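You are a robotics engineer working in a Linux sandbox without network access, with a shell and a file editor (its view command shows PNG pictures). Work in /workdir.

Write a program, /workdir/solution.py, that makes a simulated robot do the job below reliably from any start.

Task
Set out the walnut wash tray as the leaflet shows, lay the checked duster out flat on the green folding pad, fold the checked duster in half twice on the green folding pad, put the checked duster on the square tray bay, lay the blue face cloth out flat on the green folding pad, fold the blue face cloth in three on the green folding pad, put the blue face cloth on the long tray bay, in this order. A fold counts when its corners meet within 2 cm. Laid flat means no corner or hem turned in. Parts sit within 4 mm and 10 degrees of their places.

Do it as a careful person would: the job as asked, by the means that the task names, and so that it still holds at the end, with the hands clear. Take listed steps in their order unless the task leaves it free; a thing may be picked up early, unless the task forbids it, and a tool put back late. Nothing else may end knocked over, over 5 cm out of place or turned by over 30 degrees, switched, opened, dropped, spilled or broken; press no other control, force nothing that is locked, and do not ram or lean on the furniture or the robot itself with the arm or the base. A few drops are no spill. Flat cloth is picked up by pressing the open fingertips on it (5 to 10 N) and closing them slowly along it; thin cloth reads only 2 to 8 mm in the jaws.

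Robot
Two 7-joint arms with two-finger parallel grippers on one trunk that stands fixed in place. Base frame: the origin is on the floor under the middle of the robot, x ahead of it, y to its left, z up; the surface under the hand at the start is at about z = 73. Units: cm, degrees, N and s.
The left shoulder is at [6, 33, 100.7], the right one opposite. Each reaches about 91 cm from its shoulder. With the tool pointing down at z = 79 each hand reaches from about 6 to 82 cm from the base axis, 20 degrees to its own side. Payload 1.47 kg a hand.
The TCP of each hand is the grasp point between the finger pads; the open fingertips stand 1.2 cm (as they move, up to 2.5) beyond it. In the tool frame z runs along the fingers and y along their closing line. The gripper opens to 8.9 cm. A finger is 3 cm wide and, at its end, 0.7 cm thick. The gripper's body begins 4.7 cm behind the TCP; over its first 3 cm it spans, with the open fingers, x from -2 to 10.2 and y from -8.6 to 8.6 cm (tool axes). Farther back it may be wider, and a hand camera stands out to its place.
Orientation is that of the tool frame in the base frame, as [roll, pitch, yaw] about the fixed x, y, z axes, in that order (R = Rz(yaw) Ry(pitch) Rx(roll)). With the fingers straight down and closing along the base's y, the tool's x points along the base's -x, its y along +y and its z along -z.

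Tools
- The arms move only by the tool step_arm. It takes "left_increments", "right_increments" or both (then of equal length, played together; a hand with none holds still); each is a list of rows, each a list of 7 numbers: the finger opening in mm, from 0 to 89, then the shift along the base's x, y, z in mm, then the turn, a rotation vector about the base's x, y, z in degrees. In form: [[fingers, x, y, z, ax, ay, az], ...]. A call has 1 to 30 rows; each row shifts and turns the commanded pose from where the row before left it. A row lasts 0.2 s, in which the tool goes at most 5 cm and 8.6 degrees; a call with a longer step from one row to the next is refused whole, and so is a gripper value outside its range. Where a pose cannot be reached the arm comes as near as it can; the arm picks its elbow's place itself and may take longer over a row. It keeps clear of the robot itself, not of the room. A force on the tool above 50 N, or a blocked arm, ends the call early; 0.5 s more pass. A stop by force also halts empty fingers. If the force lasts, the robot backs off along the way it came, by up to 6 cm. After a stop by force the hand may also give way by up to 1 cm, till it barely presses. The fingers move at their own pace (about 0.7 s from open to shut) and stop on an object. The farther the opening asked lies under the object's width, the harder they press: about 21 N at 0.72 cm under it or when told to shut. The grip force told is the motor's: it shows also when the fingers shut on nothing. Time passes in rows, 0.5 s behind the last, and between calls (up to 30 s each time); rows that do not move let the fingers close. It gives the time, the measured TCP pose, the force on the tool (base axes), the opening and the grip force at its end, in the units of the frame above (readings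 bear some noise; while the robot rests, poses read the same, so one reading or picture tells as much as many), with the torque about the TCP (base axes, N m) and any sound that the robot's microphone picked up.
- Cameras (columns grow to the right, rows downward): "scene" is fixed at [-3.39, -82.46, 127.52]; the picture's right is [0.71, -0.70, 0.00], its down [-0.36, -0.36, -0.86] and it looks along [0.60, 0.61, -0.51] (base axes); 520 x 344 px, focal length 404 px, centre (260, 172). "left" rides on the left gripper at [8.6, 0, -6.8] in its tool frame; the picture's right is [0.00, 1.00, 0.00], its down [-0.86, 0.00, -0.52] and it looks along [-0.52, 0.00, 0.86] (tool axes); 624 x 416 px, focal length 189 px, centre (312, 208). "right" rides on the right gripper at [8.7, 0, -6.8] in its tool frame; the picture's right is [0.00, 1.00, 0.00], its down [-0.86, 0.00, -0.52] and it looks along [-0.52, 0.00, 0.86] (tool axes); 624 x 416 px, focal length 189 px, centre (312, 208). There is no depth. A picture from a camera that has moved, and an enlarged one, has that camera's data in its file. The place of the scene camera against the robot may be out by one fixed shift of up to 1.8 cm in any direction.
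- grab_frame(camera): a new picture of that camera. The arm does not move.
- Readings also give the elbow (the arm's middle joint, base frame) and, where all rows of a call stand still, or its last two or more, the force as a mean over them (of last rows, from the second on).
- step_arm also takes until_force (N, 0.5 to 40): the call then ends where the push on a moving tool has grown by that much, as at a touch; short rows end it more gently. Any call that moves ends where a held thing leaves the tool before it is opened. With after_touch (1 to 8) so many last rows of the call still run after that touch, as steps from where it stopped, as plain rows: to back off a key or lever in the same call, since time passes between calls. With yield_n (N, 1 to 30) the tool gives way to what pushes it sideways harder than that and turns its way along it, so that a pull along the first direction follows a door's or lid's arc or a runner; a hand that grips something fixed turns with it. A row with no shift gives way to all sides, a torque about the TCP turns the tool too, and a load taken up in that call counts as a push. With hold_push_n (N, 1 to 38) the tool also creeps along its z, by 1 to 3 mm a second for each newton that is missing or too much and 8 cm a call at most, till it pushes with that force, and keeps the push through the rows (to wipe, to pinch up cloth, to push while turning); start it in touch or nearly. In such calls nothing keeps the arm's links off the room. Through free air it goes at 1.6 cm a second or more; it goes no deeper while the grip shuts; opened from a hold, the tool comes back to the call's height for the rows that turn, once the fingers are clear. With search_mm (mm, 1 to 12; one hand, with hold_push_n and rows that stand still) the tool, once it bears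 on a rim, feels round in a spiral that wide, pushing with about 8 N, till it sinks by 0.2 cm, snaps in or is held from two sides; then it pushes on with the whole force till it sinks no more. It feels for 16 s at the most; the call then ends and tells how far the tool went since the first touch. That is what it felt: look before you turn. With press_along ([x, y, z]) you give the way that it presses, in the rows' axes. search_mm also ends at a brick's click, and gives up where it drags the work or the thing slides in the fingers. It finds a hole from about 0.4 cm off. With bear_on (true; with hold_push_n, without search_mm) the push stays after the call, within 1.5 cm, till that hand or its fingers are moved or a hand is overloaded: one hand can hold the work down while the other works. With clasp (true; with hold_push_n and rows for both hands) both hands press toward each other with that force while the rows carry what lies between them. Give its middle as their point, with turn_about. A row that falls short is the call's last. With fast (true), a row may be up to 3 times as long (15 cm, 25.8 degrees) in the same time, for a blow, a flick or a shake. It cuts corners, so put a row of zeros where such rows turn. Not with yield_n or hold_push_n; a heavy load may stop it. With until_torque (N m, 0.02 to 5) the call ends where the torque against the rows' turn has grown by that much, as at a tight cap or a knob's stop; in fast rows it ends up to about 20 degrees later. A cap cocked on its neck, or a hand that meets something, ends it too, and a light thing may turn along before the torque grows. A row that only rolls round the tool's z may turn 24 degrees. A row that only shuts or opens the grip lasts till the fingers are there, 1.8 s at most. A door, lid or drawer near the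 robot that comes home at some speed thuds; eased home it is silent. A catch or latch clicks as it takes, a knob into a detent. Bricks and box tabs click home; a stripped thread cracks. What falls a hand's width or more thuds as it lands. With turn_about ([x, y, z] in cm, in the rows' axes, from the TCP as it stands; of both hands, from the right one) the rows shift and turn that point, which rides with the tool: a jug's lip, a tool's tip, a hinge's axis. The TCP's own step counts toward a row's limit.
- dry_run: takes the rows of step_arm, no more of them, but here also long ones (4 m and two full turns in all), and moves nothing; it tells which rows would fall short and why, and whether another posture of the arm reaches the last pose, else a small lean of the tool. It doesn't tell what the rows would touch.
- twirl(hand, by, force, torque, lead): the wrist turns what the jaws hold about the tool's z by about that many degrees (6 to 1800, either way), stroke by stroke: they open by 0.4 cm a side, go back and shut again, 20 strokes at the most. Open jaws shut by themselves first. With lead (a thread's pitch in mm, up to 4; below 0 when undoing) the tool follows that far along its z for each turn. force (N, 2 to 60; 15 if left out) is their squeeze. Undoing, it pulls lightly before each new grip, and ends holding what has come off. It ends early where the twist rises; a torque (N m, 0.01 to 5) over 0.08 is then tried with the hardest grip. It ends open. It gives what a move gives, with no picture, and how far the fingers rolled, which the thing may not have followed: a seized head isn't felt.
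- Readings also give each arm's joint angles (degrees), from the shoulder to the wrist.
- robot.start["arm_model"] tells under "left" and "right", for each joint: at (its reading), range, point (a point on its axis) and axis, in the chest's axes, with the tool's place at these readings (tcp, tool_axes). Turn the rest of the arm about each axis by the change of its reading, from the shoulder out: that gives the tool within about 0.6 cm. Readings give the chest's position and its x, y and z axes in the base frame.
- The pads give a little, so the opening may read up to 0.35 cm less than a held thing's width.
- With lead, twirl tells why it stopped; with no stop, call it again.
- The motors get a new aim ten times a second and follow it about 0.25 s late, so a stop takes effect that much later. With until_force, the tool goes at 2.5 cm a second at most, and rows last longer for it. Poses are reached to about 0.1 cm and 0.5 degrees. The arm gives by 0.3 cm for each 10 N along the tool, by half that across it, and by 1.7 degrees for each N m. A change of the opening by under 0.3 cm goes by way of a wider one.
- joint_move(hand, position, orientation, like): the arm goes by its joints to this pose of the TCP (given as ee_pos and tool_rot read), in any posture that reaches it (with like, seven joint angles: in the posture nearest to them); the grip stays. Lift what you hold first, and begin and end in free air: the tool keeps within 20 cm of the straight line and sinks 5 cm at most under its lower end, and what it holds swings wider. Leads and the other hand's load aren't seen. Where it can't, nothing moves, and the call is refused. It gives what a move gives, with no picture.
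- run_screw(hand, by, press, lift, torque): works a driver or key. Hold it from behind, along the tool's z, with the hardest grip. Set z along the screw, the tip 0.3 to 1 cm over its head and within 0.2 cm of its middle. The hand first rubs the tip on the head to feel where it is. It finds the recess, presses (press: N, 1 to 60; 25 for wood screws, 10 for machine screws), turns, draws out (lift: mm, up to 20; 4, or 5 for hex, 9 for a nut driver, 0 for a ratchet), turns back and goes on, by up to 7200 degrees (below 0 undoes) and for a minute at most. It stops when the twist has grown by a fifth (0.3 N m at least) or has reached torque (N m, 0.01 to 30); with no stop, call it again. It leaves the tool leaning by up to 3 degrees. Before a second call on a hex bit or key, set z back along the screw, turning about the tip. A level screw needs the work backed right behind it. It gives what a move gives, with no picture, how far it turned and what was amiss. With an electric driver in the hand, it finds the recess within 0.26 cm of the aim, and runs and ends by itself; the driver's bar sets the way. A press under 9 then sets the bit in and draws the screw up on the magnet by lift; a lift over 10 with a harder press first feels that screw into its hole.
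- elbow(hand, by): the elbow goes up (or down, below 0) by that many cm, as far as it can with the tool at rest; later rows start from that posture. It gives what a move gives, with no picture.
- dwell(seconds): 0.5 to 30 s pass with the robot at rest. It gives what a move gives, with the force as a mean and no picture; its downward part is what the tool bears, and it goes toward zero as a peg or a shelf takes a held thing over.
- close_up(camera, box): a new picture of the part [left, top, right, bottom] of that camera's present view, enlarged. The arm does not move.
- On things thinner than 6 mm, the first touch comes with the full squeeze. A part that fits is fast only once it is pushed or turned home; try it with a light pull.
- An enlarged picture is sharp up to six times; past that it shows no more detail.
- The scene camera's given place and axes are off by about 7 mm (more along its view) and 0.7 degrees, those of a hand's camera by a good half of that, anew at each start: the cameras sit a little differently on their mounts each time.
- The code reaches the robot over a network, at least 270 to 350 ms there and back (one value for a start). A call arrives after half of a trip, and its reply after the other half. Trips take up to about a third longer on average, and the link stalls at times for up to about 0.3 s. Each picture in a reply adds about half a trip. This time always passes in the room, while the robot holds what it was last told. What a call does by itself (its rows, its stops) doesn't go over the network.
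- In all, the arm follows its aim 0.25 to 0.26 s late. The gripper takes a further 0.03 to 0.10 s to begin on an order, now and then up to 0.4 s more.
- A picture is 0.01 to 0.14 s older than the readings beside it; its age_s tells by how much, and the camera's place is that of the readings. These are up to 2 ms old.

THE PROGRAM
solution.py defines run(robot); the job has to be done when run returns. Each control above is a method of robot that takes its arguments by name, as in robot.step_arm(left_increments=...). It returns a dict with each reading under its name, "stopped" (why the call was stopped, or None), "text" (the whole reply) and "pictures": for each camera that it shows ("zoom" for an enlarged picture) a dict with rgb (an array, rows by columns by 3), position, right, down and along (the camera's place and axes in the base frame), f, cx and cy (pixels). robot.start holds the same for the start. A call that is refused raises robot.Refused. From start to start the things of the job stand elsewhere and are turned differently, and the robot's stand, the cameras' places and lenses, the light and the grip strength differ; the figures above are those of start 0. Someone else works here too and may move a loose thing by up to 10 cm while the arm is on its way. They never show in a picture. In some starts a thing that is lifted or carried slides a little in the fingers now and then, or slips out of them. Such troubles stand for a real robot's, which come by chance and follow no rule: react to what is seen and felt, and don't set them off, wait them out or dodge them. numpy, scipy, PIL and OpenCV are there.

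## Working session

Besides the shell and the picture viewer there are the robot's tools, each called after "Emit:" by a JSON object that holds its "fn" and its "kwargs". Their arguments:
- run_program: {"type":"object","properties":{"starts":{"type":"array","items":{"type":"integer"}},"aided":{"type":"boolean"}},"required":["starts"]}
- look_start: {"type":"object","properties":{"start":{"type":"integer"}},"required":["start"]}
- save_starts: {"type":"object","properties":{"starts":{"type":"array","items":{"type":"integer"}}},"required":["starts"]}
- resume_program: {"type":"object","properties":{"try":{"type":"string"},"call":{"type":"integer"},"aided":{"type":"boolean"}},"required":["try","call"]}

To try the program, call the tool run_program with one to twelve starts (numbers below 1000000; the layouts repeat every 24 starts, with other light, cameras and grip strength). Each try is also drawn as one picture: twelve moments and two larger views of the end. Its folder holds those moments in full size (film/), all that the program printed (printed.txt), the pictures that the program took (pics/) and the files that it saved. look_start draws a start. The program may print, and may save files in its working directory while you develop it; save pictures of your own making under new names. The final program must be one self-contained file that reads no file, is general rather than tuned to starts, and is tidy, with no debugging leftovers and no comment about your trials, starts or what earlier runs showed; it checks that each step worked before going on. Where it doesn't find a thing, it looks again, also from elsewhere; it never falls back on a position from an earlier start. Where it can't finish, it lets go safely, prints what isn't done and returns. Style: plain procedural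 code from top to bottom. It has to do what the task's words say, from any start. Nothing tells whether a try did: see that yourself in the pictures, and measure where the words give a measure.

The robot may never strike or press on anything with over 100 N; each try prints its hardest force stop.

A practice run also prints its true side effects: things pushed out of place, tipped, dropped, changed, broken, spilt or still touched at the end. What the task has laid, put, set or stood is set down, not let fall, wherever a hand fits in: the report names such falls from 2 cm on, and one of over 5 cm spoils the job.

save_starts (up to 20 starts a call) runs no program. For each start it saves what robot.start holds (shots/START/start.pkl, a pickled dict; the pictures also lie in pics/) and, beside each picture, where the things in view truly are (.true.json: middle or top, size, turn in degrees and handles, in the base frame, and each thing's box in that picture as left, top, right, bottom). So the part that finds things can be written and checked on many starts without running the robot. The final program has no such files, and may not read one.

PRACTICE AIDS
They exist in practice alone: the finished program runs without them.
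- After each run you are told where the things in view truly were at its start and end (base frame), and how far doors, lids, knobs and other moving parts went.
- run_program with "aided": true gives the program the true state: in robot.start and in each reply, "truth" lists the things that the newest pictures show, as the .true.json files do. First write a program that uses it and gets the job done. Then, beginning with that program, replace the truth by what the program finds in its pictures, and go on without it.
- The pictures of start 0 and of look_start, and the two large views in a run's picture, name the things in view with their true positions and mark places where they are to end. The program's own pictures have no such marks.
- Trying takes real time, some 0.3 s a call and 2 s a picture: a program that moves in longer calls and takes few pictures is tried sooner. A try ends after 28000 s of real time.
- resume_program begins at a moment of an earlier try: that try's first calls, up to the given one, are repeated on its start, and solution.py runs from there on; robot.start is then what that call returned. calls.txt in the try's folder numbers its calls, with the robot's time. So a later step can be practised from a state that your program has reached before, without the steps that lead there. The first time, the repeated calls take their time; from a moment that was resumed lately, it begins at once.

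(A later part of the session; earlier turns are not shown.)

```bash
cd /workdir; ls; ls src dev runs; wc -l src/*; cat src/a_base.py
```

```text
dev
pics
runs
shots
solution.py
src
start0
dev:
cal.py
col.py
ed.py
lay.py
lib0.py
lib1.py
m.png
m2.png
m_right0.png
m_right1.png
m_scene0.png
m_scene1.png
mm.py
mont.py
off.py
pairs.py
r12.py
t1.py
t2.py
t3.py
t4.py
t5.py
t6.py
tray.py

runs:
003_start0
004_start1
004_start1007
004_start2
004_start24
004_start25
004_start3
004_start4
004_start48
004_start5
004_start6
005_start1
006_start0
006_start1
006_start2
006_start3
006_start4
006_start5
007_start0
007_start1
007_start2
007_start3
007_start4
007_start5
007_start6
007_start7
008_start10
008_start11
008_start12
008_start13
008_start14
008_start15
008_start8
008_start9
009_start13
010_start0
010_start1
010_start10
010_start11
010_start2
010_start3
010_start4
010_start5
010_start6
010_start7
010_start8
010_start9
011_start0
012_start0
012_start1
012_start12
012_start13
012_start14
012_start16
012_start17
012_start2
012_start20
012_start22
012_start4
012_start8
013_start0

src:
a_base.py
b_tray.py
c_cloth.py
x_exp1.py
x_grip.py
x_noise.py
x_tray.py
  447 src/a_base.py
  477 src/b_tray.py
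  282 src/c_cloth.py
  116 src/x_exp1.py
    8 src/x_grip.py
   25 src/x_noise.py
   11 src/x_tray.py
 1366 total
import itertools
import math
import re
from collections import namedtuple
import time, pickle  # DEV

import cv2
import numpy as np
from scipy.ndimage import gaussian_filter1d, map_coordinates
from scipy.optimize import least_squares
from scipy.spatial.transform import Rotation

# Lengths are in cm, angles in degrees, jaw openings in mm.
HANDS = ('left', 'right')
SIDE = {'left': 1, 'right': -1}
OTHER = {'left': 'right', 'right': 'left'}
OUTWARD = {'left': 270, 'right': 90}        # yaw at which a hand's camera is on its outer side
FINGERS_DOWN = np.diag([-1.0, 1.0, -1.0])
CAMERA_PLACE = np.array([8.6, 0.0, -6.8])   # in the tool frame
TIP = 2.5                                   # the fingertips stand this far beyond the TCP
TABLE_Z = 73.0
PAD_Z = 73.3
PAD_HALF = 17.0
PAD_COLOUR = np.array([72.0, 88.0, 80.0])   # every picture is balanced so that the pad has this colour
UP = np.array([0.0, 0.0, 1.0])

state = {}


class Trouble(Exception):
    """A step did not work."""


def log(*a):  # DEV
    open('log.txt', 'a').write(f"{state['reading']['clock']:.0f}s #{state['npic']} " + ' '.join(str(np.round(x, 2).tolist()) if isinstance(x, (np.ndarray, float)) else str(x) for x in a) + '\n')  # DEV
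def tell(tag):  # DEV
    r = state['reading']; log(f"[{tag}] rt={time.time()-state['t0']:.0f} L{r['left_ee_pos']} w{r['left_width']} R{r['right_ee_pos']} w{r['right_width']}")  # DEV
def truth(name):  # DEV
    t = state.get('truth', {}).get(name); return np.array([*t['centre'], t['yaw'], t['tilt']]) if t else np.zeros(5)  # DEV
# ---------------------------------------------------------------- geometry

def unit(v):
    return np.asarray(v, float) / max(np.linalg.norm(v), 1e-9)


def norm(v):
    return float(np.linalg.norm(v))


def cross(a, b):
    return a[..., 0] * b[..., 1] - a[..., 1] * b[..., 0]


def left_of(v):
    return np.array([-v[1], v[0]])


def heading(v):
    return math.degrees(math.atan2(v[1], v[0]))


def direction(angle):
    return np.array([math.cos(math.radians(angle)), math.sin(math.radians(angle))])


def at(xy, z):
    return np.array([xy[0], xy[1], z], float)


def nearest_turn(angle, to, period):
    return to + (angle - to + period / 2) % period - period / 2


# ---------------------------------------------------------------- moving the arms
# An attitude is (yaw, lean x, lean y): the tool is turned by the yaw, which is counted on
# through the wrist's range, and its fingertips are then swung towards the lean's direction.

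def tool_axes(attitude):
    lean = Rotation.from_rotvec([attitude[2], -attitude[1], 0], degrees=True)
    return (lean * Rotation.from_euler('z', attitude[0], degrees=True)).as_matrix() @ FINGERS_DOWN


def keep(reply):
    if 'left_ee_pos' in reply:
        state['reading'] = reply
    state['replies'].append({k: v for k, v in reply.items() if k != 'pictures'})  # DEV
    state.setdefault('truth', {}).update({t['name']: t for t in reply.get('truth') or []})  # DEV
    state['npic'] += len(reply.get('pictures') or {})  # DEV
    return reply


def place(hand):
    return np.array(state['reading'][hand + '_ee_pos'], float)


def axes(hand):
    return Rotation.from_euler('xyz', state['reading'][hand + '_tool_rot'], degrees=True).as_matrix()


def jaws(hand):
    return state['reading'][hand + '_width']


def bearing(hand, point):
    return heading(np.asarray(point)[:2] - state['shoulder'][hand][:2])


def attitude_of(hand):
    """The measured attitude, with the yaw that the wrist's last joint tells."""
    fingers = axes(hand)[:, 2]
    lean = unit(fingers[:2]) * math.degrees(math.acos(np.clip(-fingers[2], -1, 1)))
    turned = Rotation.from_rotvec([-lean[1], lean[0], 0], degrees=True).as_matrix() @ axes(hand) @ FINGERS_DOWN
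    wrist = bearing(hand, place(hand)) + 180 + SIDE[hand] * state['reading'][hand + '_joint angles'][6]
    return np.array([nearest_turn(heading(turned[:, 0]), wrist, 360), *lean])


def begin(robot):
    state.clear()
    state.update(robot=robot, reading=robot.start)
    state.update(t0=time.time(), replies=[], npic=0); keep(robot.start)  # DEV
    model, chest = robot.start['arm_model'], np.array(robot.start['chest position'])
    state['shoulder'] = {hand: chest + model[hand]['point'][0] for hand in HANDS}
    state['attitude'] = {hand: attitude_of(hand) for hand in HANDS}
    state['grip'] = {hand: 89 for hand in HANDS}
    state['aim'] = {hand: place(hand) for hand in HANDS}
    state['mount'] = {hand: np.zeros(7) for hand in HANDS}
    state['gain'] = {hand: np.ones(3) for hand in HANDS}


def in_reach(hand, point, attitude):
    """Whether the wrist is near enough to the shoulder."""
    fingers = tool_axes(attitude)[:, 2]
    wrist = np.asarray(point) - 24.7 * fingers - state['shoulder'][hand]
    along = wrist @ fingers
    return math.hypot(along, norm(wrist - along * fingers) - 7.6) < 62.5


def leaned_to_reach(hand, point, attitude):
    """The attitude, leaned away from the shoulder as far as the point needs."""
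    away = np.r_[0, direction(bearing(hand, point))]
    for lean in range(0, 80, 2):
        if in_reach(hand, point, attitude + lean * away):
            return attitude + lean * away
    return attitude


def goal(point=None, yaw=None, lean=None, grip=None):
    """Where a hand is to go; what is left out stays as it is."""
    return point, yaw, lean, grip


def waypoints(legs, hands):
    """One pose and opening for each row. A leg maps hands to goals, and may give
    'step' (cm a row), 'rows' (the least number) and 'ease' (the jaws move along with the rows)."""
    now = {h: np.r_[aim(h), state['attitude'][h], state['grip'][h]] for h in hands}
    points = []
    for leg in legs:
        ends, count = {}, leg.get('rows', 1)
        for h in hands:
            end = now[h].copy()
            for part, value in zip((slice(0, 3), 3, slice(4, 6), 6), leg.get(h, goal())):
                if value is not None:
                    end[part] = value
            end[3:6] = leaned_to_reach(h, end[:3], end[3:6])
            turn = norm(end[3:6] - now[h][3:6])
            count = max(count, math.ceil(norm(end[:3] - now[h][:3]) / leg.get('step', 4.5)), math.ceil(turn / 8))
            ends[h] = end
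        for i in range(1, count + 1):
            points.append({h: now[h] + (ends[h] - now[h]) * i / count for h in hands})
            if not leg.get('ease'):
                for h in hands:
                    points[-1][h][6] = ends[h][6]
        now = ends
    return points


def aim(hand):
    """The commanded place, which the measured one scatters about by a millimetre."""
    off = state['aim'][hand] - place(hand)
    return place(hand) + 0.7 * off * (abs(off) < 0.25)


def increments(points, hands):
    """The rows that lead through the waypoints, and the waypoint that each row belongs to."""
    now = {h: (aim(h), axes(h)) for h in hands}
    rows, owners = {h: [] for h in hands}, []
    for i, point in enumerate(points):
        steps = {}
        for h in hands:
            after = point[h][:3], tool_axes(point[h][3:6])
            turn = Rotation.from_matrix(after[1] @ now[h][1].T).as_rotvec(degrees=True)
            steps[h], now[h] = np.r_[10 * (after[0] - now[h][0]), turn], after
        parts = max(1, *(math.ceil(max(norm(s[:3]) / 49.5, norm(s[3:]) / 8.55)) for s in steps.values()))
        for h in hands:
            rows[h] += [[float(np.clip(point[h][6], 0, 89)), *(steps[h] / parts).tolist()]] * parts
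        owners += [i] * parts
    return {h + '_increments': rows[h][:30] for h in hands}, owners[:31]


def move(*legs, **options):
    """Runs the legs. Returns True if a touch that was asked for ended them."""
    hands = [h for h in HANDS if any(h in leg for leg in legs)]
    points = waypoints(legs, hands)
    while points:
        rows, owners = increments(points, hands)
        reply = keep(state['robot'].step_arm(**rows, **options))
        early = re.search(r'row (\d+)', reply['text'])
        done = min(int(early.group(1)) if early else 30, len(owners))
        last = points[owners[done - 1]]
        for h in hands:
            state['aim'][h], state['attitude'][h], state['grip'][h] = last[h][:3], last[h][3:6], last[h][6]
        stopped = reply['stopped']
        if early and not stopped: log('early', reply['text'].split('\n')[-1][:110])  # DEV
        if stopped and ('as was asked' in stopped or 'it sank' in stopped):
            return True
        if stopped and ('held' in state or 'left the tool' not in stopped):
            for h in hands:
                state['attitude'][h] = attitude_of(h)
            raise Trouble(stopped)
        points = points[owners[done - 1] + 1:] if early or done == len(owners) else points[owners[done]:]
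    if 'hold_push_n' not in options:
        for h in hands:
            off = Rotation.from_matrix(axes(h) @ tool_axes(last[h][3:6]).T).magnitude()
            if norm(place(h) - last[h][:3]) > 2 or math.degrees(off) > 8:
                state['attitude'][h] = attitude_of(h)
                log('short', h, last[h], place(h), state['attitude'][h], state['reading'][h + '_joint angles'])  # DEV
                raise Trouble('the %s hand did not get there' % h)
    return False


def tidy_posture(hand):
    """Brings the elbow up over the line from shoulder to hand, if the arm can."""
    side, angle = SIDE[hand], bearing(hand, place(hand))
    joints = state['reading'][hand + '_joint angles']
    if abs(joints[2]) < 40:
        return
    like = [-side * angle, 0, 0, 120, 0, 60, side * (state['attitude'][hand][0] - angle - 180)]
    try:
        keep(state['robot'].joint_move(hand=hand, position=place(hand).tolist(), like=[float(a) for a in like],
                                       orientation=list(state['reading'][hand + '_tool_rot'])))
    except state['robot'].Refused:
        return
    state['attitude'][hand] = attitude_of(hand)


def yaw_to_close_along(hand, point, closing, prefer):
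    """The yaw, within the wrist's range, at which the jaws close along that direction."""
    middle = bearing(hand, point) + 180
    yaw = nearest_turn(heading(closing) + 90, prefer, 180)
    return yaw - 180 * np.sign(yaw - middle) if abs(yaw - middle) > 168 else yaw


def park(hand):
    """A goal that keeps the hand high up and to its own side of the pad."""
    pad = state['pad']
    return goal([min(pad[0] - 5, 40), pad[1] + 33 * SIDE[hand], 104], OUTWARD[hand], (0, 0), 89)


# ---------------------------------------------------------------- cameras

def project(pic, points):
    d = np.asarray(points, float) - pic['position']
    depth = d @ pic['along']
    return np.stack([pic['cx'] + pic['f'] * (d @ pic['right']) / depth,
                     pic['cy'] + pic['f'] * (d @ pic['down']) / depth], -1)


def rays(pic, pixels):
    pixels = np.asarray(pixels, float)
    return pic['along'] + ((pixels[..., :1] - pic['cx']) * pic['right']
                           + (pixels[..., 1:] - pic['cy']) * pic['down']) / pic['f']


def on_plane(pic, pixels, z):
    d = rays(pic, pixels)
    return (pic['position'] + d * (z - pic['position'][2]) / d[..., 2:])[..., :2]


def triangulate(pics, pixels):
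    a, b = np.zeros((3, 3)), np.zeros(3)
    for pic, pixel in zip(pics, pixels):
        d = unit(rays(pic, pixel))
        across = np.eye(3) - np.outer(d, d)
        a += across
        b += across @ pic['position']
    return np.linalg.solve(a, b)


def remounted(pic, mount):
    """The picture with its camera shifted, turned and refocused by the mount's seven errors."""
    frame = np.stack([pic['right'], pic['down'], pic['along']], 1)
    right, down, along = (frame @ Rotation.from_rotvec(mount[3:6], degrees=True).as_matrix()).T
    return dict(pic, position=pic['position'] + frame @ mount[:3], right=right, down=down, along=along,
                f=pic['f'] * (1 + mount[6] / 100))


def develop(hand, pic):
    pic = dict(pic, **{key: np.array(pic[key], float) for key in ('position', 'right', 'down', 'along')})
    pic['rgb'] = (np.asarray(pic['rgb']) * state['gain'][hand]).astype(np.float32)
    return remounted(pic, state['mount'][hand])


def picture(hand):
    return develop(hand, keep(state['robot'].grab_frame(camera=hand))['pictures'][hand])


def close_up(hand, point, half):
    """An enlarged picture that takes in so many cm above and below the point."""
    frame = axes(hand)
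    view = dict(position=place(hand) + frame @ CAMERA_PLACE, right=frame[:, 1], down=frame @ [-0.856, 0, -0.517],
                along=frame @ [-0.517, 0, 0.856], f=189.3, cx=312, cy=208)
    rows = min(half * view['f'] / ((np.asarray(point) - view['position']) @ view['along']), 207)
    size = np.array([1.5 * rows, rows])
    middle = np.clip(project(view, point), size, [624, 416] - size)
    box = [int(v) for v in np.r_[middle - size, middle + size]]
    return develop(hand, keep(state['robot'].close_up(camera=hand, box=box))['pictures']['zoom'])


def viewpoint(point, height, yaw, tip=20):
    """A goal with the camera straight over the point; tip swings the fingers towards the camera's side."""
    lean = -tip * direction(yaw)
    return goal(np.asarray(point) + height * UP - tool_axes([yaw, *lean]) @ CAMERA_PLACE, yaw, lean, 89)


def sample(pic, image, points):
    """The image's values where the points appear; not a number outside the picture."""
    pixels = project(pic, points) - 0.5
    return map_coordinates(image, [pixels[..., 1], pixels[..., 0]], order=1, cval=np.nan)


def hues(pic, blur=0.8):
    """How much redder and how much bluer than green each pixel is (logarithms), and its green."""
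    rgb = cv2.GaussianBlur(pic['rgb'], (0, 0), blur) + 2
    return np.log(rgb[..., 0] / rgb[..., 1]), np.log(rgb[..., 2] / rgb[..., 1]), rgb[..., 1]


def patches(mask, least):
    """The connected parts of the mask that have so many pixels, largest first."""
    count, labels, stats, _ = cv2.connectedComponentsWithStats(mask.astype(np.uint8))
    order = 1 + np.argsort(-stats[1:, cv2.CC_STAT_AREA])
    return [labels == i for i in order if stats[i, cv2.CC_STAT_AREA] >= least]


def border(mask):
    lines = cv2.findContours(mask.astype(np.uint8), cv2.RETR_EXTERNAL, cv2.CHAIN_APPROX_NONE)[0]
    return max(lines, key=len)[:, 0] + 0.5


def all_pixels(pic):
    rows, columns = pic['rgb'].shape[:2]
    return np.stack(np.meshgrid(np.arange(columns), np.arange(rows)), -1) + 0.5


# ---------------------------------------------------------------- the pad, and the cameras' mounts

def rough_pad(pic):
    """Middle and turn of the dark green square in the picture, or None."""
    red, blue, green = hues(pic, 1.5)
    bright = (green > np.percentile(green, 70)) & (pic['rgb'].max(2) < 250)
    if not bright.any():
        return None
    red, blue, green = red - np.median(red[bright]), blue - np.median(blue[bright]), green / np.median(green[bright])
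    for patch in patches((abs(red + 0.27) < 0.13) & (abs(blue - 0.05) < 0.1) & (green > 0.2) & (green < 0.7), 1500):
        middle, size, turn = cv2.minAreaRect(on_plane(pic, border(patch), PAD_Z).astype(np.float32))
        if max(abs(size[0] - 2 * PAD_HALF), abs(size[1] - 2 * PAD_HALF)) < 4:
            return np.array([*middle, nearest_turn(turn, 0, 90)])
    return None


def pad_edges(pad):
    """Points along the pad's four edges, and their outward normals."""
    normals = np.repeat([direction(pad[2] + 90 * k) for k in range(4)], 40, 0)
    along = np.tile(np.linspace(-16, 16, 40), 4)[:, None]
    return pad[:2] + PAD_HALF * normals + along * normals[:, ::-1] * [-1, 1], normals


def pad_edge_pixels(pic, pad, reach):
    """Where the pad gives way to the table near each edge point, and at which points this is seen."""
    points, normals = pad_edges(pad)
    lines = points[:, None] + normals[:, None] * np.arange(-reach, reach, 0.04)[:, None]
    lines = np.dstack([lines, np.full(lines.shape[:2], PAD_Z)])
    red, green = sample(pic, pic['rgb'][..., 0], lines), sample(pic, pic['rgb'][..., 1], lines)
    inside, outside = red[:, :3].mean(1), red[:, -3:].mean(1)
    seen = np.nonzero((green[:, :3].mean(1) > 1.1 * inside) & (inside > 25) & (outside > 1.8 * inside)
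                      & (green[:, -3:].mean(1) > 0.8 * outside))[0]
    half, red, pixels = (inside + outside)[seen] / 2, red[seen], project(pic, lines[seen])
    row, i = np.arange(len(seen)), np.argmax(red > half[:, None], 1).clip(1)
    part = ((half - red[row, i - 1]) / np.maximum(red[row, i] - red[row, i - 1], 1e-3)).clip(0, 1)
    return pixels[row, i - 1] + (pixels[row, i] - pixels[row, i - 1]) * part[:, None], seen


def fit_mount(pics, pad):
    """The mount errors and the pad's place that best explain the pad's edges in the pictures."""
    fit = np.r_[np.zeros(7), pad, PAD_Z]
    for reach in (1.8, 0.9, 0.7):
        found = [pad_edge_pixels(remounted(pic, fit[:7]), fit[7:10], reach) for pic in pics]

        def misfit(x):
            points, normals = pad_edges(x[7:10])
            gaps = [((on_plane(remounted(pic, x[:7]), pixels, x[10]) - points[seen]) * normals[seen]).sum(1)
                    for pic, (pixels, seen) in zip(pics, found)]
            return np.r_[np.concatenate(gaps) / 0.03, x[:6] / 0.5, x[6] / 2, (x[10] - PAD_Z) / 0.1]

        result = least_squares(misfit, fit, loss='soft_l1')
        fit = result.x
    log('mount', fit, [len(s) for _, s in found], float(np.median(abs(result.fun)) * 0.03))  # DEV
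    if min(len(seen) for _, seen in found) < 40 or np.median(abs(result.fun)) > 3:
        raise Trouble('the edges of the pad are not clear')
    return fit[:7], fit[7:10]


def find_pad(hand):
    """Looks down on the table from several places until the pad shows."""
    for x, y in ((42, 0), (42, 15), (42, -15), (32, 0), (52, 0)):
        move({hand: viewpoint([x, y, PAD_Z], 38, OUTWARD[hand], 15)})
        pad = rough_pad(picture(hand))
        if pad is not None:
            return pad
    raise Trouble('the green pad was not found')


def calibrate(hand):
    """Balances the hand camera's colours on the pad, and finds its mount errors from three views of it."""
    pad, side, pics = state['pad'], SIDE[hand], []
    for shift, height, yaw, tip in (((0, 3 * side), 36, OUTWARD[hand], 15), ((8, 0), 25, 180, -5),
                                    ((0, -3 * side), 32, 360 - OUTWARD[hand], 30)):
        move({hand: viewpoint(at(pad[:2] + shift, PAD_Z), height, yaw, tip)})
        pics.append(picture(hand))
    grid = np.array([at(pad[:2] + [x, y], PAD_Z) for x in range(-10, 11, 2) for y in range(-10, 11, 2)])
    gain = PAD_COLOUR / [np.nanmedian(sample(pics[0], pics[0]['rgb'][..., k], grid)) for k in range(3)]
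    pics = [dict(pic, rgb=(pic['rgb'] * gain).astype(np.float32)) for pic in pics]
    state['mount'][hand], state['pad'] = fit_mount(pics, pad)
    state['gain'][hand] = gain


def get_ready():
    """Finds the pad and calibrates both hand cameras on it."""
    move({h: goal([38, 38 * SIDE[h], 104], lean=(0, 0), grip=89) for h in HANDS})
    move({h: goal(yaw=OUTWARD[h]) for h in HANDS})
    for hand in HANDS:
        tidy_posture(hand)
    state['pad'] = find_pad('left')
    for hand in HANDS:
        calibrate(hand)
        move({hand: park(hand)})
```

```bash
cd /workdir; cat src/b_tray.py; cat src/x_tray.py
```

```text
# ---------------------------------------------------------------- the tray and its parts

# rim: height of the outline that is seen from above; hold: height of the fingertips when it is set in;
# place: in the tray's frame, as the leaflet shows it; floor: the level it stands on there.
Part = namedtuple('Part', 'length width height rim hold place floor red blue')
DISH, SOAP = 'white soap dish', 'lilac guest soap'
PARTS = {
    DISH: Part(9.0, 5.6, 2.4, 2.2, 1.4, (12.05, 10.41), 73.6, (-0.04, 0.1), (-0.125, 0.02)),
    SOAP: Part(7.0, 4.0, 2.4, 1.9, 1.35, (12.05, 10.41), 74.8, (0.06, 0.24), (0.07, 0.3)),
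    'teal tooth mug': Part(5.5, 5.5, 8.5, 8.5, 4.6, (12.04, 0.48), 73.6, (-4, -0.3), (-0.06, 0.2)),
    'pink lotion bottle': Part(3.0, 3.0, 7.2, 5.3, 2.6, (5.82, 0.1), 73.6, (0.14, 1.0), (-0.11, 0.1)),
    'orange shower gel bottle': Part(3.0, 3.0, 7.2, 5.3, 2.6, (5.82, 6.28), 73.6, (0.3, 0.9), (-4, -0.7)),
    'green shampoo bottle': Part(3.0, 3.0, 7.2, 5.3, 2.6, (5.82, 12.44), 73.6, (-1.2, -0.25), (-1.4, -0.33)),
}
TRAY_TOP = 74.8
TRAY_HALF = 15.8
RECESS_DEPTH = 1.2
SQUARE_BAY, LONG_BAY = (-14.9, 2.5, -2.4, 14.98), (-14.9, 14.9, -14.96, -3.18)
RECESSES = (SQUARE_BAY, LONG_BAY, (9.12, 14.92, 5.78, 14.98), (9.12, 14.92, -2.38, 3.38),
            (4.22, 7.42, 10.84, 14.04), (4.22, 7.42, 4.68, 7.88), (4.22, 7.42, -1.5, 1.7))
LOOK_Z = 96.0
PECKS = [(0, 0), (0, 0)] + [radius * np.array([math.cos(angle), math.sin(angle)]) for radius, angle in zip(np.linspace(0.08, 0.24, 12), np.arange(12) * 2.4)]


def placed(pose, points):
    """Points given in the frame of a pose (x, y, turn), in the base frame."""
    ahead = direction(pose[2])
    return pose[:2] + np.asarray(points, float) @ np.array([ahead, left_of(ahead)])


def rectangle(near, far, right, left, spacing):
    """Points along the sides of a rectangle, and their outward normals."""
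    ends, points, normals = np.array([[near, right], [far, right], [far, left], [near, left]]), [], []
    for first, last in zip(ends, np.roll(ends, -1, 0)):
        count = math.ceil(norm(last - first) / spacing)
        points += [first + (last - first) * (i + 0.5) / count for i in range(count)]
        normals += [-left_of(unit(last - first))] * count
    return np.array(points), np.array(normals)


def use(hand):
    """Sends the other hand out of the way."""
    other = OTHER[hand]
    if norm(place(other) - park(other)[0]) > 5:
        move({other: goal(at(place(other), max(place(other)[2], 92)))}, {other: park(other)})


def look_down(hand, point, z=LOOK_Z, yaw=180):
    use(hand)
    move({hand: goal(at(place(hand), max(place(hand)[2], 87)))}, {hand: viewpoint(at(point, z), 0, yaw, 15)})
    return close_up(hand, at(point, TABLE_Z), 0.58 * (z - TABLE_Z))


def walnut(red, blue):
    return (red > 0.2) & (red < 0.7) & (blue < -0.24) & (blue > -0.8)


def fit_tray(pic, tray):
    """The tray's pose from the steps down into its recesses, starting from a pose that is nearly right."""
    points, normals = (np.concatenate(both) for both in zip(*(rectangle(*box, 0.5) for box in RECESSES)))
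    red, blue, green = hues(pic, 0.5)
    for reach in (0.7, 0.35, 0.3):
        steps = np.arange(-reach, reach, 0.02)
        lines = placed(tray, points[:, None] + normals[:, None] * steps[:, None])
        lines = np.dstack([lines, np.full(lines.shape[:2], TRAY_TOP)])
        rise = gaussian_filter1d(sample(pic, green, lines), 2, axis=1, order=1)
        seen = walnut(sample(pic, red, lines), sample(pic, blue, lines)).mean(1) > 0.8
        seen &= np.nan_to_num(rise.max(1)) > 0.7
        if seen.sum() < 60:
            return None
        edges = lines[seen, rise[seen].argmax(1), :2]
        result = least_squares(lambda pose: ((edges - placed(pose, points[seen]))
                                             * (placed(pose, normals[seen]) - pose[:2])).sum(1) / 0.03, tray, loss='cauchy')
        tray = result.x
    log('tray', tray, int(seen.sum()), float(np.median(abs(result.fun))))  # DEV
    return tray if np.median(abs(result.fun)) < 2 else None


def find_tray():
    for shift in ((0, -36), (0, -48), (-8, -28), (10, -36)):
        pic = look_down('right', state['pad'][:2] + shift, 110)
        for patch in patches(walnut(*hues(pic, 1.5)[:2]), 3000):
            middle, size, turn = cv2.minAreaRect(on_plane(pic, border(patch), TRAY_TOP).astype(np.float32))
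            tray = fit_tray(pic, np.array([*middle, nearest_turn(turn, 0, 90)]))
            if tray is not None and max(abs(np.array(size) - 2 * TRAY_HALF)) < 3:
                tray = fit_tray(look_down('right', placed(tray, (9, 7))), tray)
            if tray is not None:
                state['tray'] = tray
                return
    raise Trouble('the tray was not found')


def white(red, blue, green):
    return (red > -0.04) & (red < 0.1) & (blue > -0.125) & (blue < 0.08) & (green > 110)


def find_leaflet():
    """Notes the two ends of the line on which the leaflet stands."""
    pad = state['pad'][:2]
    for shift in ((18, -4), (10, -4), (18, -16)):
        look_down('right', pad + shift, 112)
        pic = picture('right')
        beyond = on_plane(pic, all_pixels(pic), TABLE_Z)[..., 0] > pad[0] + 22
        for patch in patches(white(*hues(pic)) & beyond, 1500)[:1]:
            line = on_plane(pic, border(patch), TABLE_Z)
            strips = np.round(line[:, 1])
            foot = np.array([[line[strips == y, 0].min(), y] for y in np.unique(strips)])
            foot = foot[abs(foot[:, 0] - np.percentile(foot[:, 0], 30)) < 2]
            slope = least_squares(lambda k: foot[:, 0] - k[0] * foot[:, 1] - k[1], [0, np.median(foot[:, 0])], loss='cauchy', f_scale=0.2)
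            ends = foot[abs(slope.fun) < 0.5, 1][[0, -1]] + [-0.5, 0.5]
            log('leaflet', np.c_[np.polyval(slope.x, ends), ends] - pad)  # DEV
            if ends[1] - ends[0] > 30:
                state['leaflet'] = np.c_[np.polyval(slope.x, ends), ends]
                return
    raise Trouble('the leaflet was not found')


def level_under(name, point):
    """The level on which the part would stand there."""
    if max(abs(point - state['tray'][:2])) < TRAY_HALF:
        return PARTS[name].floor
    return PAD_Z if max(abs(point - state['pad'][:2])) < PAD_HALF else TABLE_Z


def spot(pic, colours, name, tolerance):
    """The pose (x, y, turn) of the standing part in the picture, and its outline's size; or None."""
    part, (red, blue, green), nadir, best = PARTS[name], colours, pic['position'][:2], None
    mask = (red > part.red[0]) & (red < part.red[1]) & (blue > part.blue[0]) & (blue < part.blue[1])
    mask = cv2.medianBlur((mask & (green > (125 if name == DISH else 20))).astype(np.uint8), 3)
    size, bottle, (right, left) = np.array([part.length, part.width]), 'bottle' in name, state['leaflet']
    for patch in patches(cv2.morphologyEx(mask, cv2.MORPH_CLOSE, np.ones((5, 5), np.uint8)), 40)[:12]:
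        pixels = border(patch)
        if (pixels < 2).any() or (pixels > np.array(mask.shape[::-1]) - 2).any():
            continue
        level = level_under(name, on_plane(pic, pixels.mean(0), PAD_Z + part.rim))
        line = on_plane(pic, pixels, level + part.rim)
        _, sides, turn = cv2.minAreaRect(line.astype(np.float32))
        turn = heading(line.mean(0) - nadir) if part.length == part.width else turn + 90 * (sides[1] > sides[0])
        frame, depth = np.array([direction(turn), left_of(direction(turn))]), pic['position'][2] - level
        low, high = ((line - nadir) @ frame.T).min(0), ((line - nadir) @ frame.T).max(0)
        if bottle:    # the cap hides the far side of the shoulder
            high[0] += 1.2 * np.clip((low[0] + high[0]) / 2 / (depth - part.rim) - 0.08, 0, 1)
        middle = np.where(low > 0, high - size / 2, np.where(high < 0, low + size / 2, (low + high) / 2))
        flank = np.maximum(abs(middle) - size / 2, 0) * part.rim / depth
        misfit = (np.maximum(size - (high - low), high - low - size - flank) / size).max()
        pose = np.r_[nadir + middle @ frame, turn]
        cap = np.array([at(pose[:2] + 0.4 * direction(angle), level + part.height) for angle in range(0, 360, 45)])
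        if bottle:
            whole = white(*(sample(pic, image, cap) for image in colours)).mean() > 0.45
        else:
            whole = patch.sum() > 0.6 * cv2.contourArea(cv2.convexHull(pixels.astype(np.float32)))
        on_leaflet = cross(pose[:2] - right, unit(left - right)) > 0 and right[1] - 12 < pose[1] < left[1] + 12
        if misfit < tolerance and whole and not (on_leaflet and (tolerance > 0.2 and pose[0] > nadir[0] + 6)) and (best is None or misfit < best[0]):
            best = misfit, pose, high - low
    return best and best[1:]


def survey(hand, point, z=LOOK_Z):
    """Looks down from over the point and notes where things stand. Returns the picture and the parts in it."""
    pic, seen = look_down(hand, point, z), []
    colours = hues(pic)
    for name in state['loose']:
        found = spot(pic, colours, name, 0.3)
        if found:
            state['parts'][name] = found[0]
            seen.append(name)
    return pic, seen


def nearer_hand(point):
    return 'right' if on_pad(point) or point[1] < 0 else 'left'


def find_part(name):
    """Measures the part from straight above. If it is not where it was, it is looked for all over the table."""
    pad = state['pad'][:2]
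    for shift in (None, (21, -23), (21, 13), (0, 0), (4, -36), (16, -46), (10, 32)):
        if shift and name not in survey(nearer_hand(pad + shift), pad + shift, 108)[1]:
            continue
        for _ in range(3 * (name in state['parts'])):
            point = state['parts'][name][:2]
            hand = nearer_hand(point)
            pic, seen = survey(hand, point)
            if name in seen and norm(state['parts'][name][:2] - point) > 1.2:
                continue
            near = close_up(hand, at(point, PAD_Z + PARTS[name].rim), PARTS[name].length / 2 + 3)
            found = spot(near, hues(near, 1.2), name, 0.14)
            if not found:
                break
            state['parts'][name] = found[0]
            log('part', name.split()[0], found[0], found[1], 'true', truth(name))  # DEV
            return pic, *found
    raise Trouble('the %s was not found standing anywhere' % name)


def obstacles(*left_out):
    """Points on the leaflet, the tray's edge, the heaps of cloth and the parts."""
    points = [at(foot + [0.48 * rise, 0], TABLE_Z + rise) for rise in range(0, 28, 2) for foot in np.linspace(*state['leaflet'], 24)]
    if 'tray' not in left_out:
        points += [at(p, TRAY_TOP) for p in placed(state['tray'], rectangle(*[-TRAY_HALF, TRAY_HALF] * 2, 1)[0])]
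    for name, pose in state['parts'].items():
        part = PARTS[name]
        ring = [part.width / 2 * direction(angle) for angle in range(0, 360, 20)] if part.length == part.width \
            else rectangle(-part.length / 2, part.length / 2, -part.width / 2, part.width / 2, 0.7)[0]
        if name not in left_out:
            points += [at(p, level_under(name, pose[:2]) + z) for p in placed(pose, ring) for z in np.arange(part.height, 0, -1.5)]
    return np.vstack([points, *state['heaps']])


def finger_reach(opening):
    """How far the fingertips stand beyond the TCP at this opening (cm)."""
    return TIP - 1.3 * (opening / 8.9) ** 3.5


def clearance(point, attitude, opening, points):
    """The least distance of the points from fingers, knuckles, body and camera."""
    local = (points - point) @ tool_axes(attitude)
    local[:, 1] = abs(local[:, 1])
    half, tip = opening / 2, finger_reach(opening)
    boxes = np.array([[-1.5, 0, tip - 1.1, 1.5, half + 0.75, tip], [-1.5, 0, tip - 5, 1.5, half + 1.7, tip - 1.1],
                      [-1.5, 0, -9, 1.5, half + 3.4, tip - 5], [-0.8, 0, -9, 0.8, 5.3 + 0.8 * half, tip - 6.2],
                      [-3.3, 0, -20, 3.3, 5.3, -4.7], [6.8, 0, -11, 11, 2.5, -6.6], [-6, 0, -12.5, 0, 2, -8.3]])
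    outside = np.maximum(boxes[:, None, :3] - local, local - boxes[:, None, 3:])
    return (np.linalg.norm(outside.clip(0), axis=2) + outside.max(2).clip(max=0)).min()


def in_range(hand, point, yaw):
    return abs(yaw - bearing(hand, point) - 180) < 165


def plan_fetch(name, pose):
    """The room, hand, TCP, attitude, width and opening of the grip with most room and least lean."""
    part, level, options = PARTS[name], level_under(name, pose[:2]), []
    points = obstacles(name, *(['tray', DISH] if level > PAD_Z else []))
    points = points[np.linalg.norm(points[:, :2] - pose[:2], axis=1) < 22]
    if part.length == part.width:
        grips, rolls = [(yaw, part.width) for yaw in range(-30, 390, 15)], [0]
    else:
        sides = (part.width, part.length)
        grips = [(pose[2] % 180 + 90 * k, sides[k % 2]) for k in range(-3, 5) if sides[k % 2] < 8]
        rolls = range(-12, 13, 4)
    for hand, (yaw, width), pitch, roll in itertools.product(HANDS, grips, range(-40, 41, 5), rolls):
        attitude = np.r_[yaw, pitch * direction(yaw) + roll * left_of(direction(yaw))]
        frame, opening = tool_axes(attitude), min(width + 1.8, 8.7)
        low = max(part.hold - 1.2, 0.35) if level <= PAD_Z else part.hold
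        point = at(pose, level + low + 1.5 * abs(frame[2, 0]) + (opening / 2 + 0.3) * abs(frame[2, 1]) - finger_reach(width) * frame[2, 2])
        point[:2] -= 1.2 * frame[:2, 2]
        if in_range(hand, point, yaw) and in_reach(hand, point + 3 * UP, attitude) and in_reach(hand, point, attitude):
            cost = 0.015 * abs(pitch) + 0.06 * abs(roll) + 0.001 * abs(yaw - 180) + 0.3 * (width > 6) + 0.15 * (hand != nearer_hand(pose[:2]))
            options.append((cost, hand, point, attitude, width, opening))
    best = None
    for cost, hand, point, attitude, width, opening in sorted(options, key=lambda option: option[0]):
        if best and cost > best[0]:
            break
        room = min(clearance(point - back * tool_axes(attitude)[:, 2], attitude, opening, points) for back in (0, 3, 6))
        if not best or cost + 2 * max(1.2 - room, 0) < best[0]:
            best = cost + 2 * max(1.2 - room, 0), room, hand, point, attitude, width, opening
    if not best:
        raise Trouble('the %s is out of reach' % name)
    log('fetch', name.split()[0], *best[2:], 'room', float(best[1]))  # DEV
    return best[1:]


def take(hand, name, point, attitude, width, opening):
    """Goes down along the fingers, feeling for anything in the way, and shuts them on the part."""
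    fingers = tool_axes(attitude)[:, 2]
    above = point + fingers * (87 - point[2]) / fingers[2]
    use(hand)
    move({hand: goal(at(place(hand), max(place(hand)[2], 87)))}, {hand: goal(above, attitude[0], attitude[1:], 10 * opening)})
    if move({hand: goal(point), 'step': 0.5}, until_force=6):
        raise Trouble('something is in the way of the fingers')
    move({hand: goal(point, grip=10 * width - 3), 'rows': 3, 'ease': True}, {hand: goal(grip=0), 'rows': 2})
    log('took', jaws(hand), place(hand) - point)  # DEV
    if abs(jaws(hand) - width + 0.1) > 0.5:
        raise Trouble('the %s is not in the jaws' % name)
    pose, closing = state['parts'][name], unit(at(axes(hand)[:, 1], 0))
    offset = place(hand) - at(pose, level_under(name, pose[:2]))
    state['held'] = hand, name, offset - ((place(hand) - point) @ closing) * closing, attitude


def carry(end, level, turn):
    """Carries the held part, as low as the way allows, to over the end, and turns it. Returns the TCP's offset from its foot."""
    hand, name, offset, attitude = state['held']
    part, start, points = PARTS[name], (place(hand) - offset)[:2], obstacles(name, 'tray')
    turned = np.r_[attitude[0] + turn, placed(np.r_[0, 0, turn], attitude[1:])]
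    after = at(placed(np.r_[0, 0, turn], offset[:2]), offset[2])
    radius = part.width / 2 if part.length == part.width else math.hypot(part.length, part.width) / 2

    def is_free(via, z):
        for share in np.linspace(0.1, 1, 8):
            for foot, lag, pose in ((start + (via - start) * share, offset, attitude),
                                    (via + (end - via) * share, offset + (after - offset) * share, attitude + (turned - attitude) * share)):
                if (clearance(at(foot, z) + lag, pose, jaws(hand), points) < 0.7
                        or (np.linalg.norm(points[points[:, 2] > z - 1.2, :2] - foot, axis=1) < radius + 1).any()):
                    return False
        return True

    vias = [start + 8 * direction(heading(end - start) + angle) for angle in (0, 30, -30, 60, -60, 90, -90)]
    via, z = next(((via, z) for z in (max(76.2, level + 1.4), 77.8, 80, 82.2) for via in vias if is_free(via, z)), (start, 84))
    log('carry', z, via - start)  # DEV
    move({hand: goal(at(start, z) + offset), 'step': 1.5}, {hand: goal(at(via, z) + offset), 'step': 3},
         {hand: goal(at(end, z) + after, turned[0], turned[1:]), 'step': 3}, {hand: goal(at(end, level + 1.2) + after), 'step': 1.5})
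    state['held'] = hand, name, after, turned
    return after


def release():
    """Opens the jaws a little and draws them off the part."""
    hand = state.pop('held')[0]
    fingers = axes(hand)[:, 2]
    move({hand: goal(grip=min(10 * jaws(hand) + 13, 89)), 'rows': 3},
         {hand: goal(place(hand) - 3 * fingers), 'step': 1.5}, {hand: goal(at(place(hand) - 5 * fingers, 88))})


def stand_on_pad():
    """Sets the held part down on a free place on the pad."""
    hand, name = state['held'][:2]
    points, liked = obstacles(name)[:, :2], state['pad'][:2] + [2, -3]
    spots = [liked + [x, y] for x in range(-9, 10, 3) for y in range(-6, 10, 3)]
    end = min(spots, key=lambda p: norm(p - liked) - 10 * min(np.linalg.norm(points - p, axis=1).min(), 10))
    offset = carry(end, PAD_Z, 0)
    move({hand: goal(at(end, PAD_Z - 1) + offset), 'step': 0.22}, until_force=3)
    log('stood', place(hand) - at(end, PAD_Z) - offset, jaws(hand))  # DEV
    state['parts'][name] = np.r_[end, state['parts'][name][2]]
    release()


def label_heading(name, middle):
    """The direction in which the label of a bottle on the pad faces, from views all round it."""
    part, angles = PARTS[name], np.arange(0, 360, 2)
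    outward = np.array([direction(angle) for angle in angles])
    skin = np.array([[at(middle + 1.5 * way, PAD_Z + z) for z in np.arange(1.7, 3.5, 0.2)] for way in outward])
    facing, paper = [], []
    for yaw in (300, 180, 60):
        move({'right': goal(at(middle - 9 * direction(yaw), 84), yaw, (0, 0), 89)})
        pic = close_up('right', at(middle, PAD_Z + 3), 4)
        red, blue, _ = hues(pic)
        facing.append(outward @ unit(pic['position'][:2] - middle))
        paper.append((np.hypot(sample(pic, red, skin) - 0.05, sample(pic, blue, skin) + 0.08) < 0.17).mean(1))
    paper = np.array(paper)[np.argmax(facing, 0), np.arange(len(angles))]
    log('paper', ''.join(str(int(9 * p)) for p in paper[::2]))  # DEV
    window = np.abs(nearest_turn(angles[:, None] - angles, 0, 360)) < 70
    near = window[np.argmax(window @ paper)] & (paper > 0.5)
    if near.sum() < 20:
        raise Trouble('the label of the %s is not seen' % name)
    return heading(outward[near].sum(0))


def lower_into(name, seat):
    """Lowers the held part until the TCP is at the seat. While it lands on the rim, it is tried a little aside."""
    for shift in PECKS:
        aside = seat + at(shift, 0)
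        move({'right': goal(at(aim('right'), max(place('right')[2], seat[2] + RECESS_DEPTH) + 0.3))},
             {'right': goal(aside + (RECESS_DEPTH + 0.45) * UP)})
        move({'right': goal(aside + 0.7 * UP), 'step': 0.12}, {'right': goal(aside - 0.3 * UP), 'step': 0.2}, until_force=3)
        log('peck', place('right') - seat)  # DEV
        if place('right')[2] < seat[2] + 0.75:
            break
    else:
        move({'right': goal(), 'rows': 3}, hold_push_n=8, search_mm=5)
        log('search', place('right') - seat)  # DEV
    if place('right')[2] > seat[2] + 0.75:
        raise Trouble('the %s did not go in' % name)
    if place('right')[2] > seat[2] + 0.25:
        move({'right': goal(at(aim('right'), seat[2])), 'step': 0.15}, until_force=8)
        log('home', place('right') - seat)  # DEV


def set_in(name, pose):
    """Takes the part from the pad with upright fingers, and sets it into its place in the tray."""
    part, tray = PARTS[name], state['tray']
    end = placed(tray, part.place)
    if name == SOAP:
        end = state['parts'][DISH][:2]
    if part.length > part.width:
        grips = [(nearest_turn(pose[2], yaw, 180), tray[2] + put) for yaw in (90, 270) for put in (90, 270)]
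    else:
        turn = tray[2] + 180 - label_heading(name, pose[:2]) if 'bottle' in name else 0
        grips = [(nearest_turn(put - turn, 215, 360), put) for put in range(30, 340, 10)]
        log('label', float(tray[2] + 180 - turn))  # DEV
    points, lift = obstacles(name, 'tray', DISH), part.hold + finger_reach(part.width)

    def cost(grip):
        room = min(clearance(at(pose, PAD_Z + lift), [grip[0], 0, 0], part.width + 1.8, points),
                   clearance(at(end, part.floor + lift), [grip[1], 0, 0], part.width + 1.3, points))
        return abs(grip[1] - grip[0]) + abs(grip[1] - 180) - 400 * min(room, 1.2)

    yaw, put = min((grip for grip in grips if in_range('right', pose, grip[0]) and in_range('right', end, grip[1])), key=cost)
    take('right', name, at(pose, PAD_Z + lift), np.array([yaw, 0, 0]), part.width, part.width + 1.8)
    seat = at(end, part.floor) + carry(end, part.floor + RECESS_DEPTH, put - yaw)
    if name != SOAP and state.get('map', 0) < 3:  # DEV
        state['map'] = state.get('map', 0) + 1; rng = np.random.default_rng(1); M = []  # DEV
        for i in range(24):  # DEV
            d = at(rng.uniform(-.2, .2, 2), 0); move({'right': goal(seat + d + 1.55 * UP), 'rows': 2}); move({'right': goal(seat + d + 0.7 * UP), 'step': 0.12}, until_force=2.5)  # DEV
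            M.append((place('right') - seat).round(2).tolist()); move({'right': goal(at(aim('right'), seat[2] + 1.55))})  # DEV
        log('MAP', name.split()[0], put, M)  # DEV
    lower_into(name, seat)
    state['parts'][name] = np.r_[end, tray[2] + 90]
    release()


def sits(name, pic, pose, size):
    """Whether the part is down in its place."""
    part, tray = PARTS[name], fit_tray(pic, state['tray'])
    if tray is None or norm(placed(tray, part.place) - placed(state['tray'], part.place)) > 0.15:
        find_tray()
        tray = state['tray']
    state['tray'] = tray
    turn = abs(nearest_turn(pose[2] - tray[2] - 90, 0, 180)) * (part.length > part.width)
    log('sits?', pose[:2] - placed(tray, part.place), float(turn), size / [part.length, part.width])  # DEV
    return norm(pose[:2] - placed(tray, part.place)) < 0.3 and turn < 6


def free_the_hands():
    """After a mishap: sets down what is still held, and lifts the hands clear."""
    if 'held' in state and jaws(state['held'][0]) > 2:
        try:
            stand_on_pad()
        except Trouble:
            pass
    state.pop('held', None)
    for hand in HANDS:
        if place(hand)[2] < 86:
            move({hand: goal(grip=min(10 * jaws(hand) + 13, 89)), 'rows': 3}, {hand: goal(at(place(hand), 88)), 'step': 2})


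def on_pad(point):
    return max(abs(point[:2] - state['pad'][:2])) < PAD_HALF - 4


def fetch(name, pose):
    """Brings the part to the pad; or first its neighbour, if that leaves the fingers no room."""
    room, hand, *grip = plan_fetch(name, pose)
    gaps = {other: norm(state['parts'][other][:2] - pose[:2]) for other in state['loose']
            if other != name and other in state['parts'] and not on_pad(state['parts'][other])}
    if room < 0.3 and gaps and min(gaps.values()) < 10:
        name = min(gaps, key=gaps.get)
        room, hand, *grip = plan_fetch(name, find_part(name)[1])
    take(hand, name, *grip)
    stand_on_pad()


def set_out_part(name):
    """The part is fetched to the pad, where it can be measured and taken exactly, and from there goes into the tray."""
    for _ in range(10):
        try:
            pic, pose, size = find_part(name)
            if level_under(name, pose[:2]) > PAD_Z and sits(name, pic, pose, size):
                state['loose'].remove(name)
                return
            if on_pad(pose):
                set_in(name, pose)
            else:
                fetch(name, pose)
        except Trouble as trouble:
            log('TROUBLE', trouble)  # DEV
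            free_the_hands()
    raise Trouble('the %s is not in its place' % name)


def set_out_tray():
    state.update(parts={}, heaps=[], loose=list(PARTS))
    find_tray()
    find_leaflet()
    pad = state['pad'][:2]
    survey('right', pad + [21, -23], 108)
    survey('left', pad + [21, 13], 108)
    pic = picture('left')
    for cloth in CLOTH_SIZE:
        mask = cloth_mask(pic, cloth)
        if mask is not None:
            state['heaps'].append([at(p, 75) for p in on_plane(pic, all_pixels(pic)[::4, ::4][mask[::4, ::4]], 75)])
    log('survey', [(k.split()[0], (v[:2] - truth(k)[:2]).round(1).tolist()) for k, v in state['parts'].items()])  # DEV
    for name in PARTS:
        set_out_part(name)


def run(robot):
    begin(robot)
    try:
        get_ready(); tell('ready')
        set_out_tray()
        move({h: park(h) for h in HANDS})
    except Exception as e:
        import traceback; log(traceback.format_exc()[-600:])
    tell('end'); pickle.dump(state['replies'],open('log.pkl','wb'))
```

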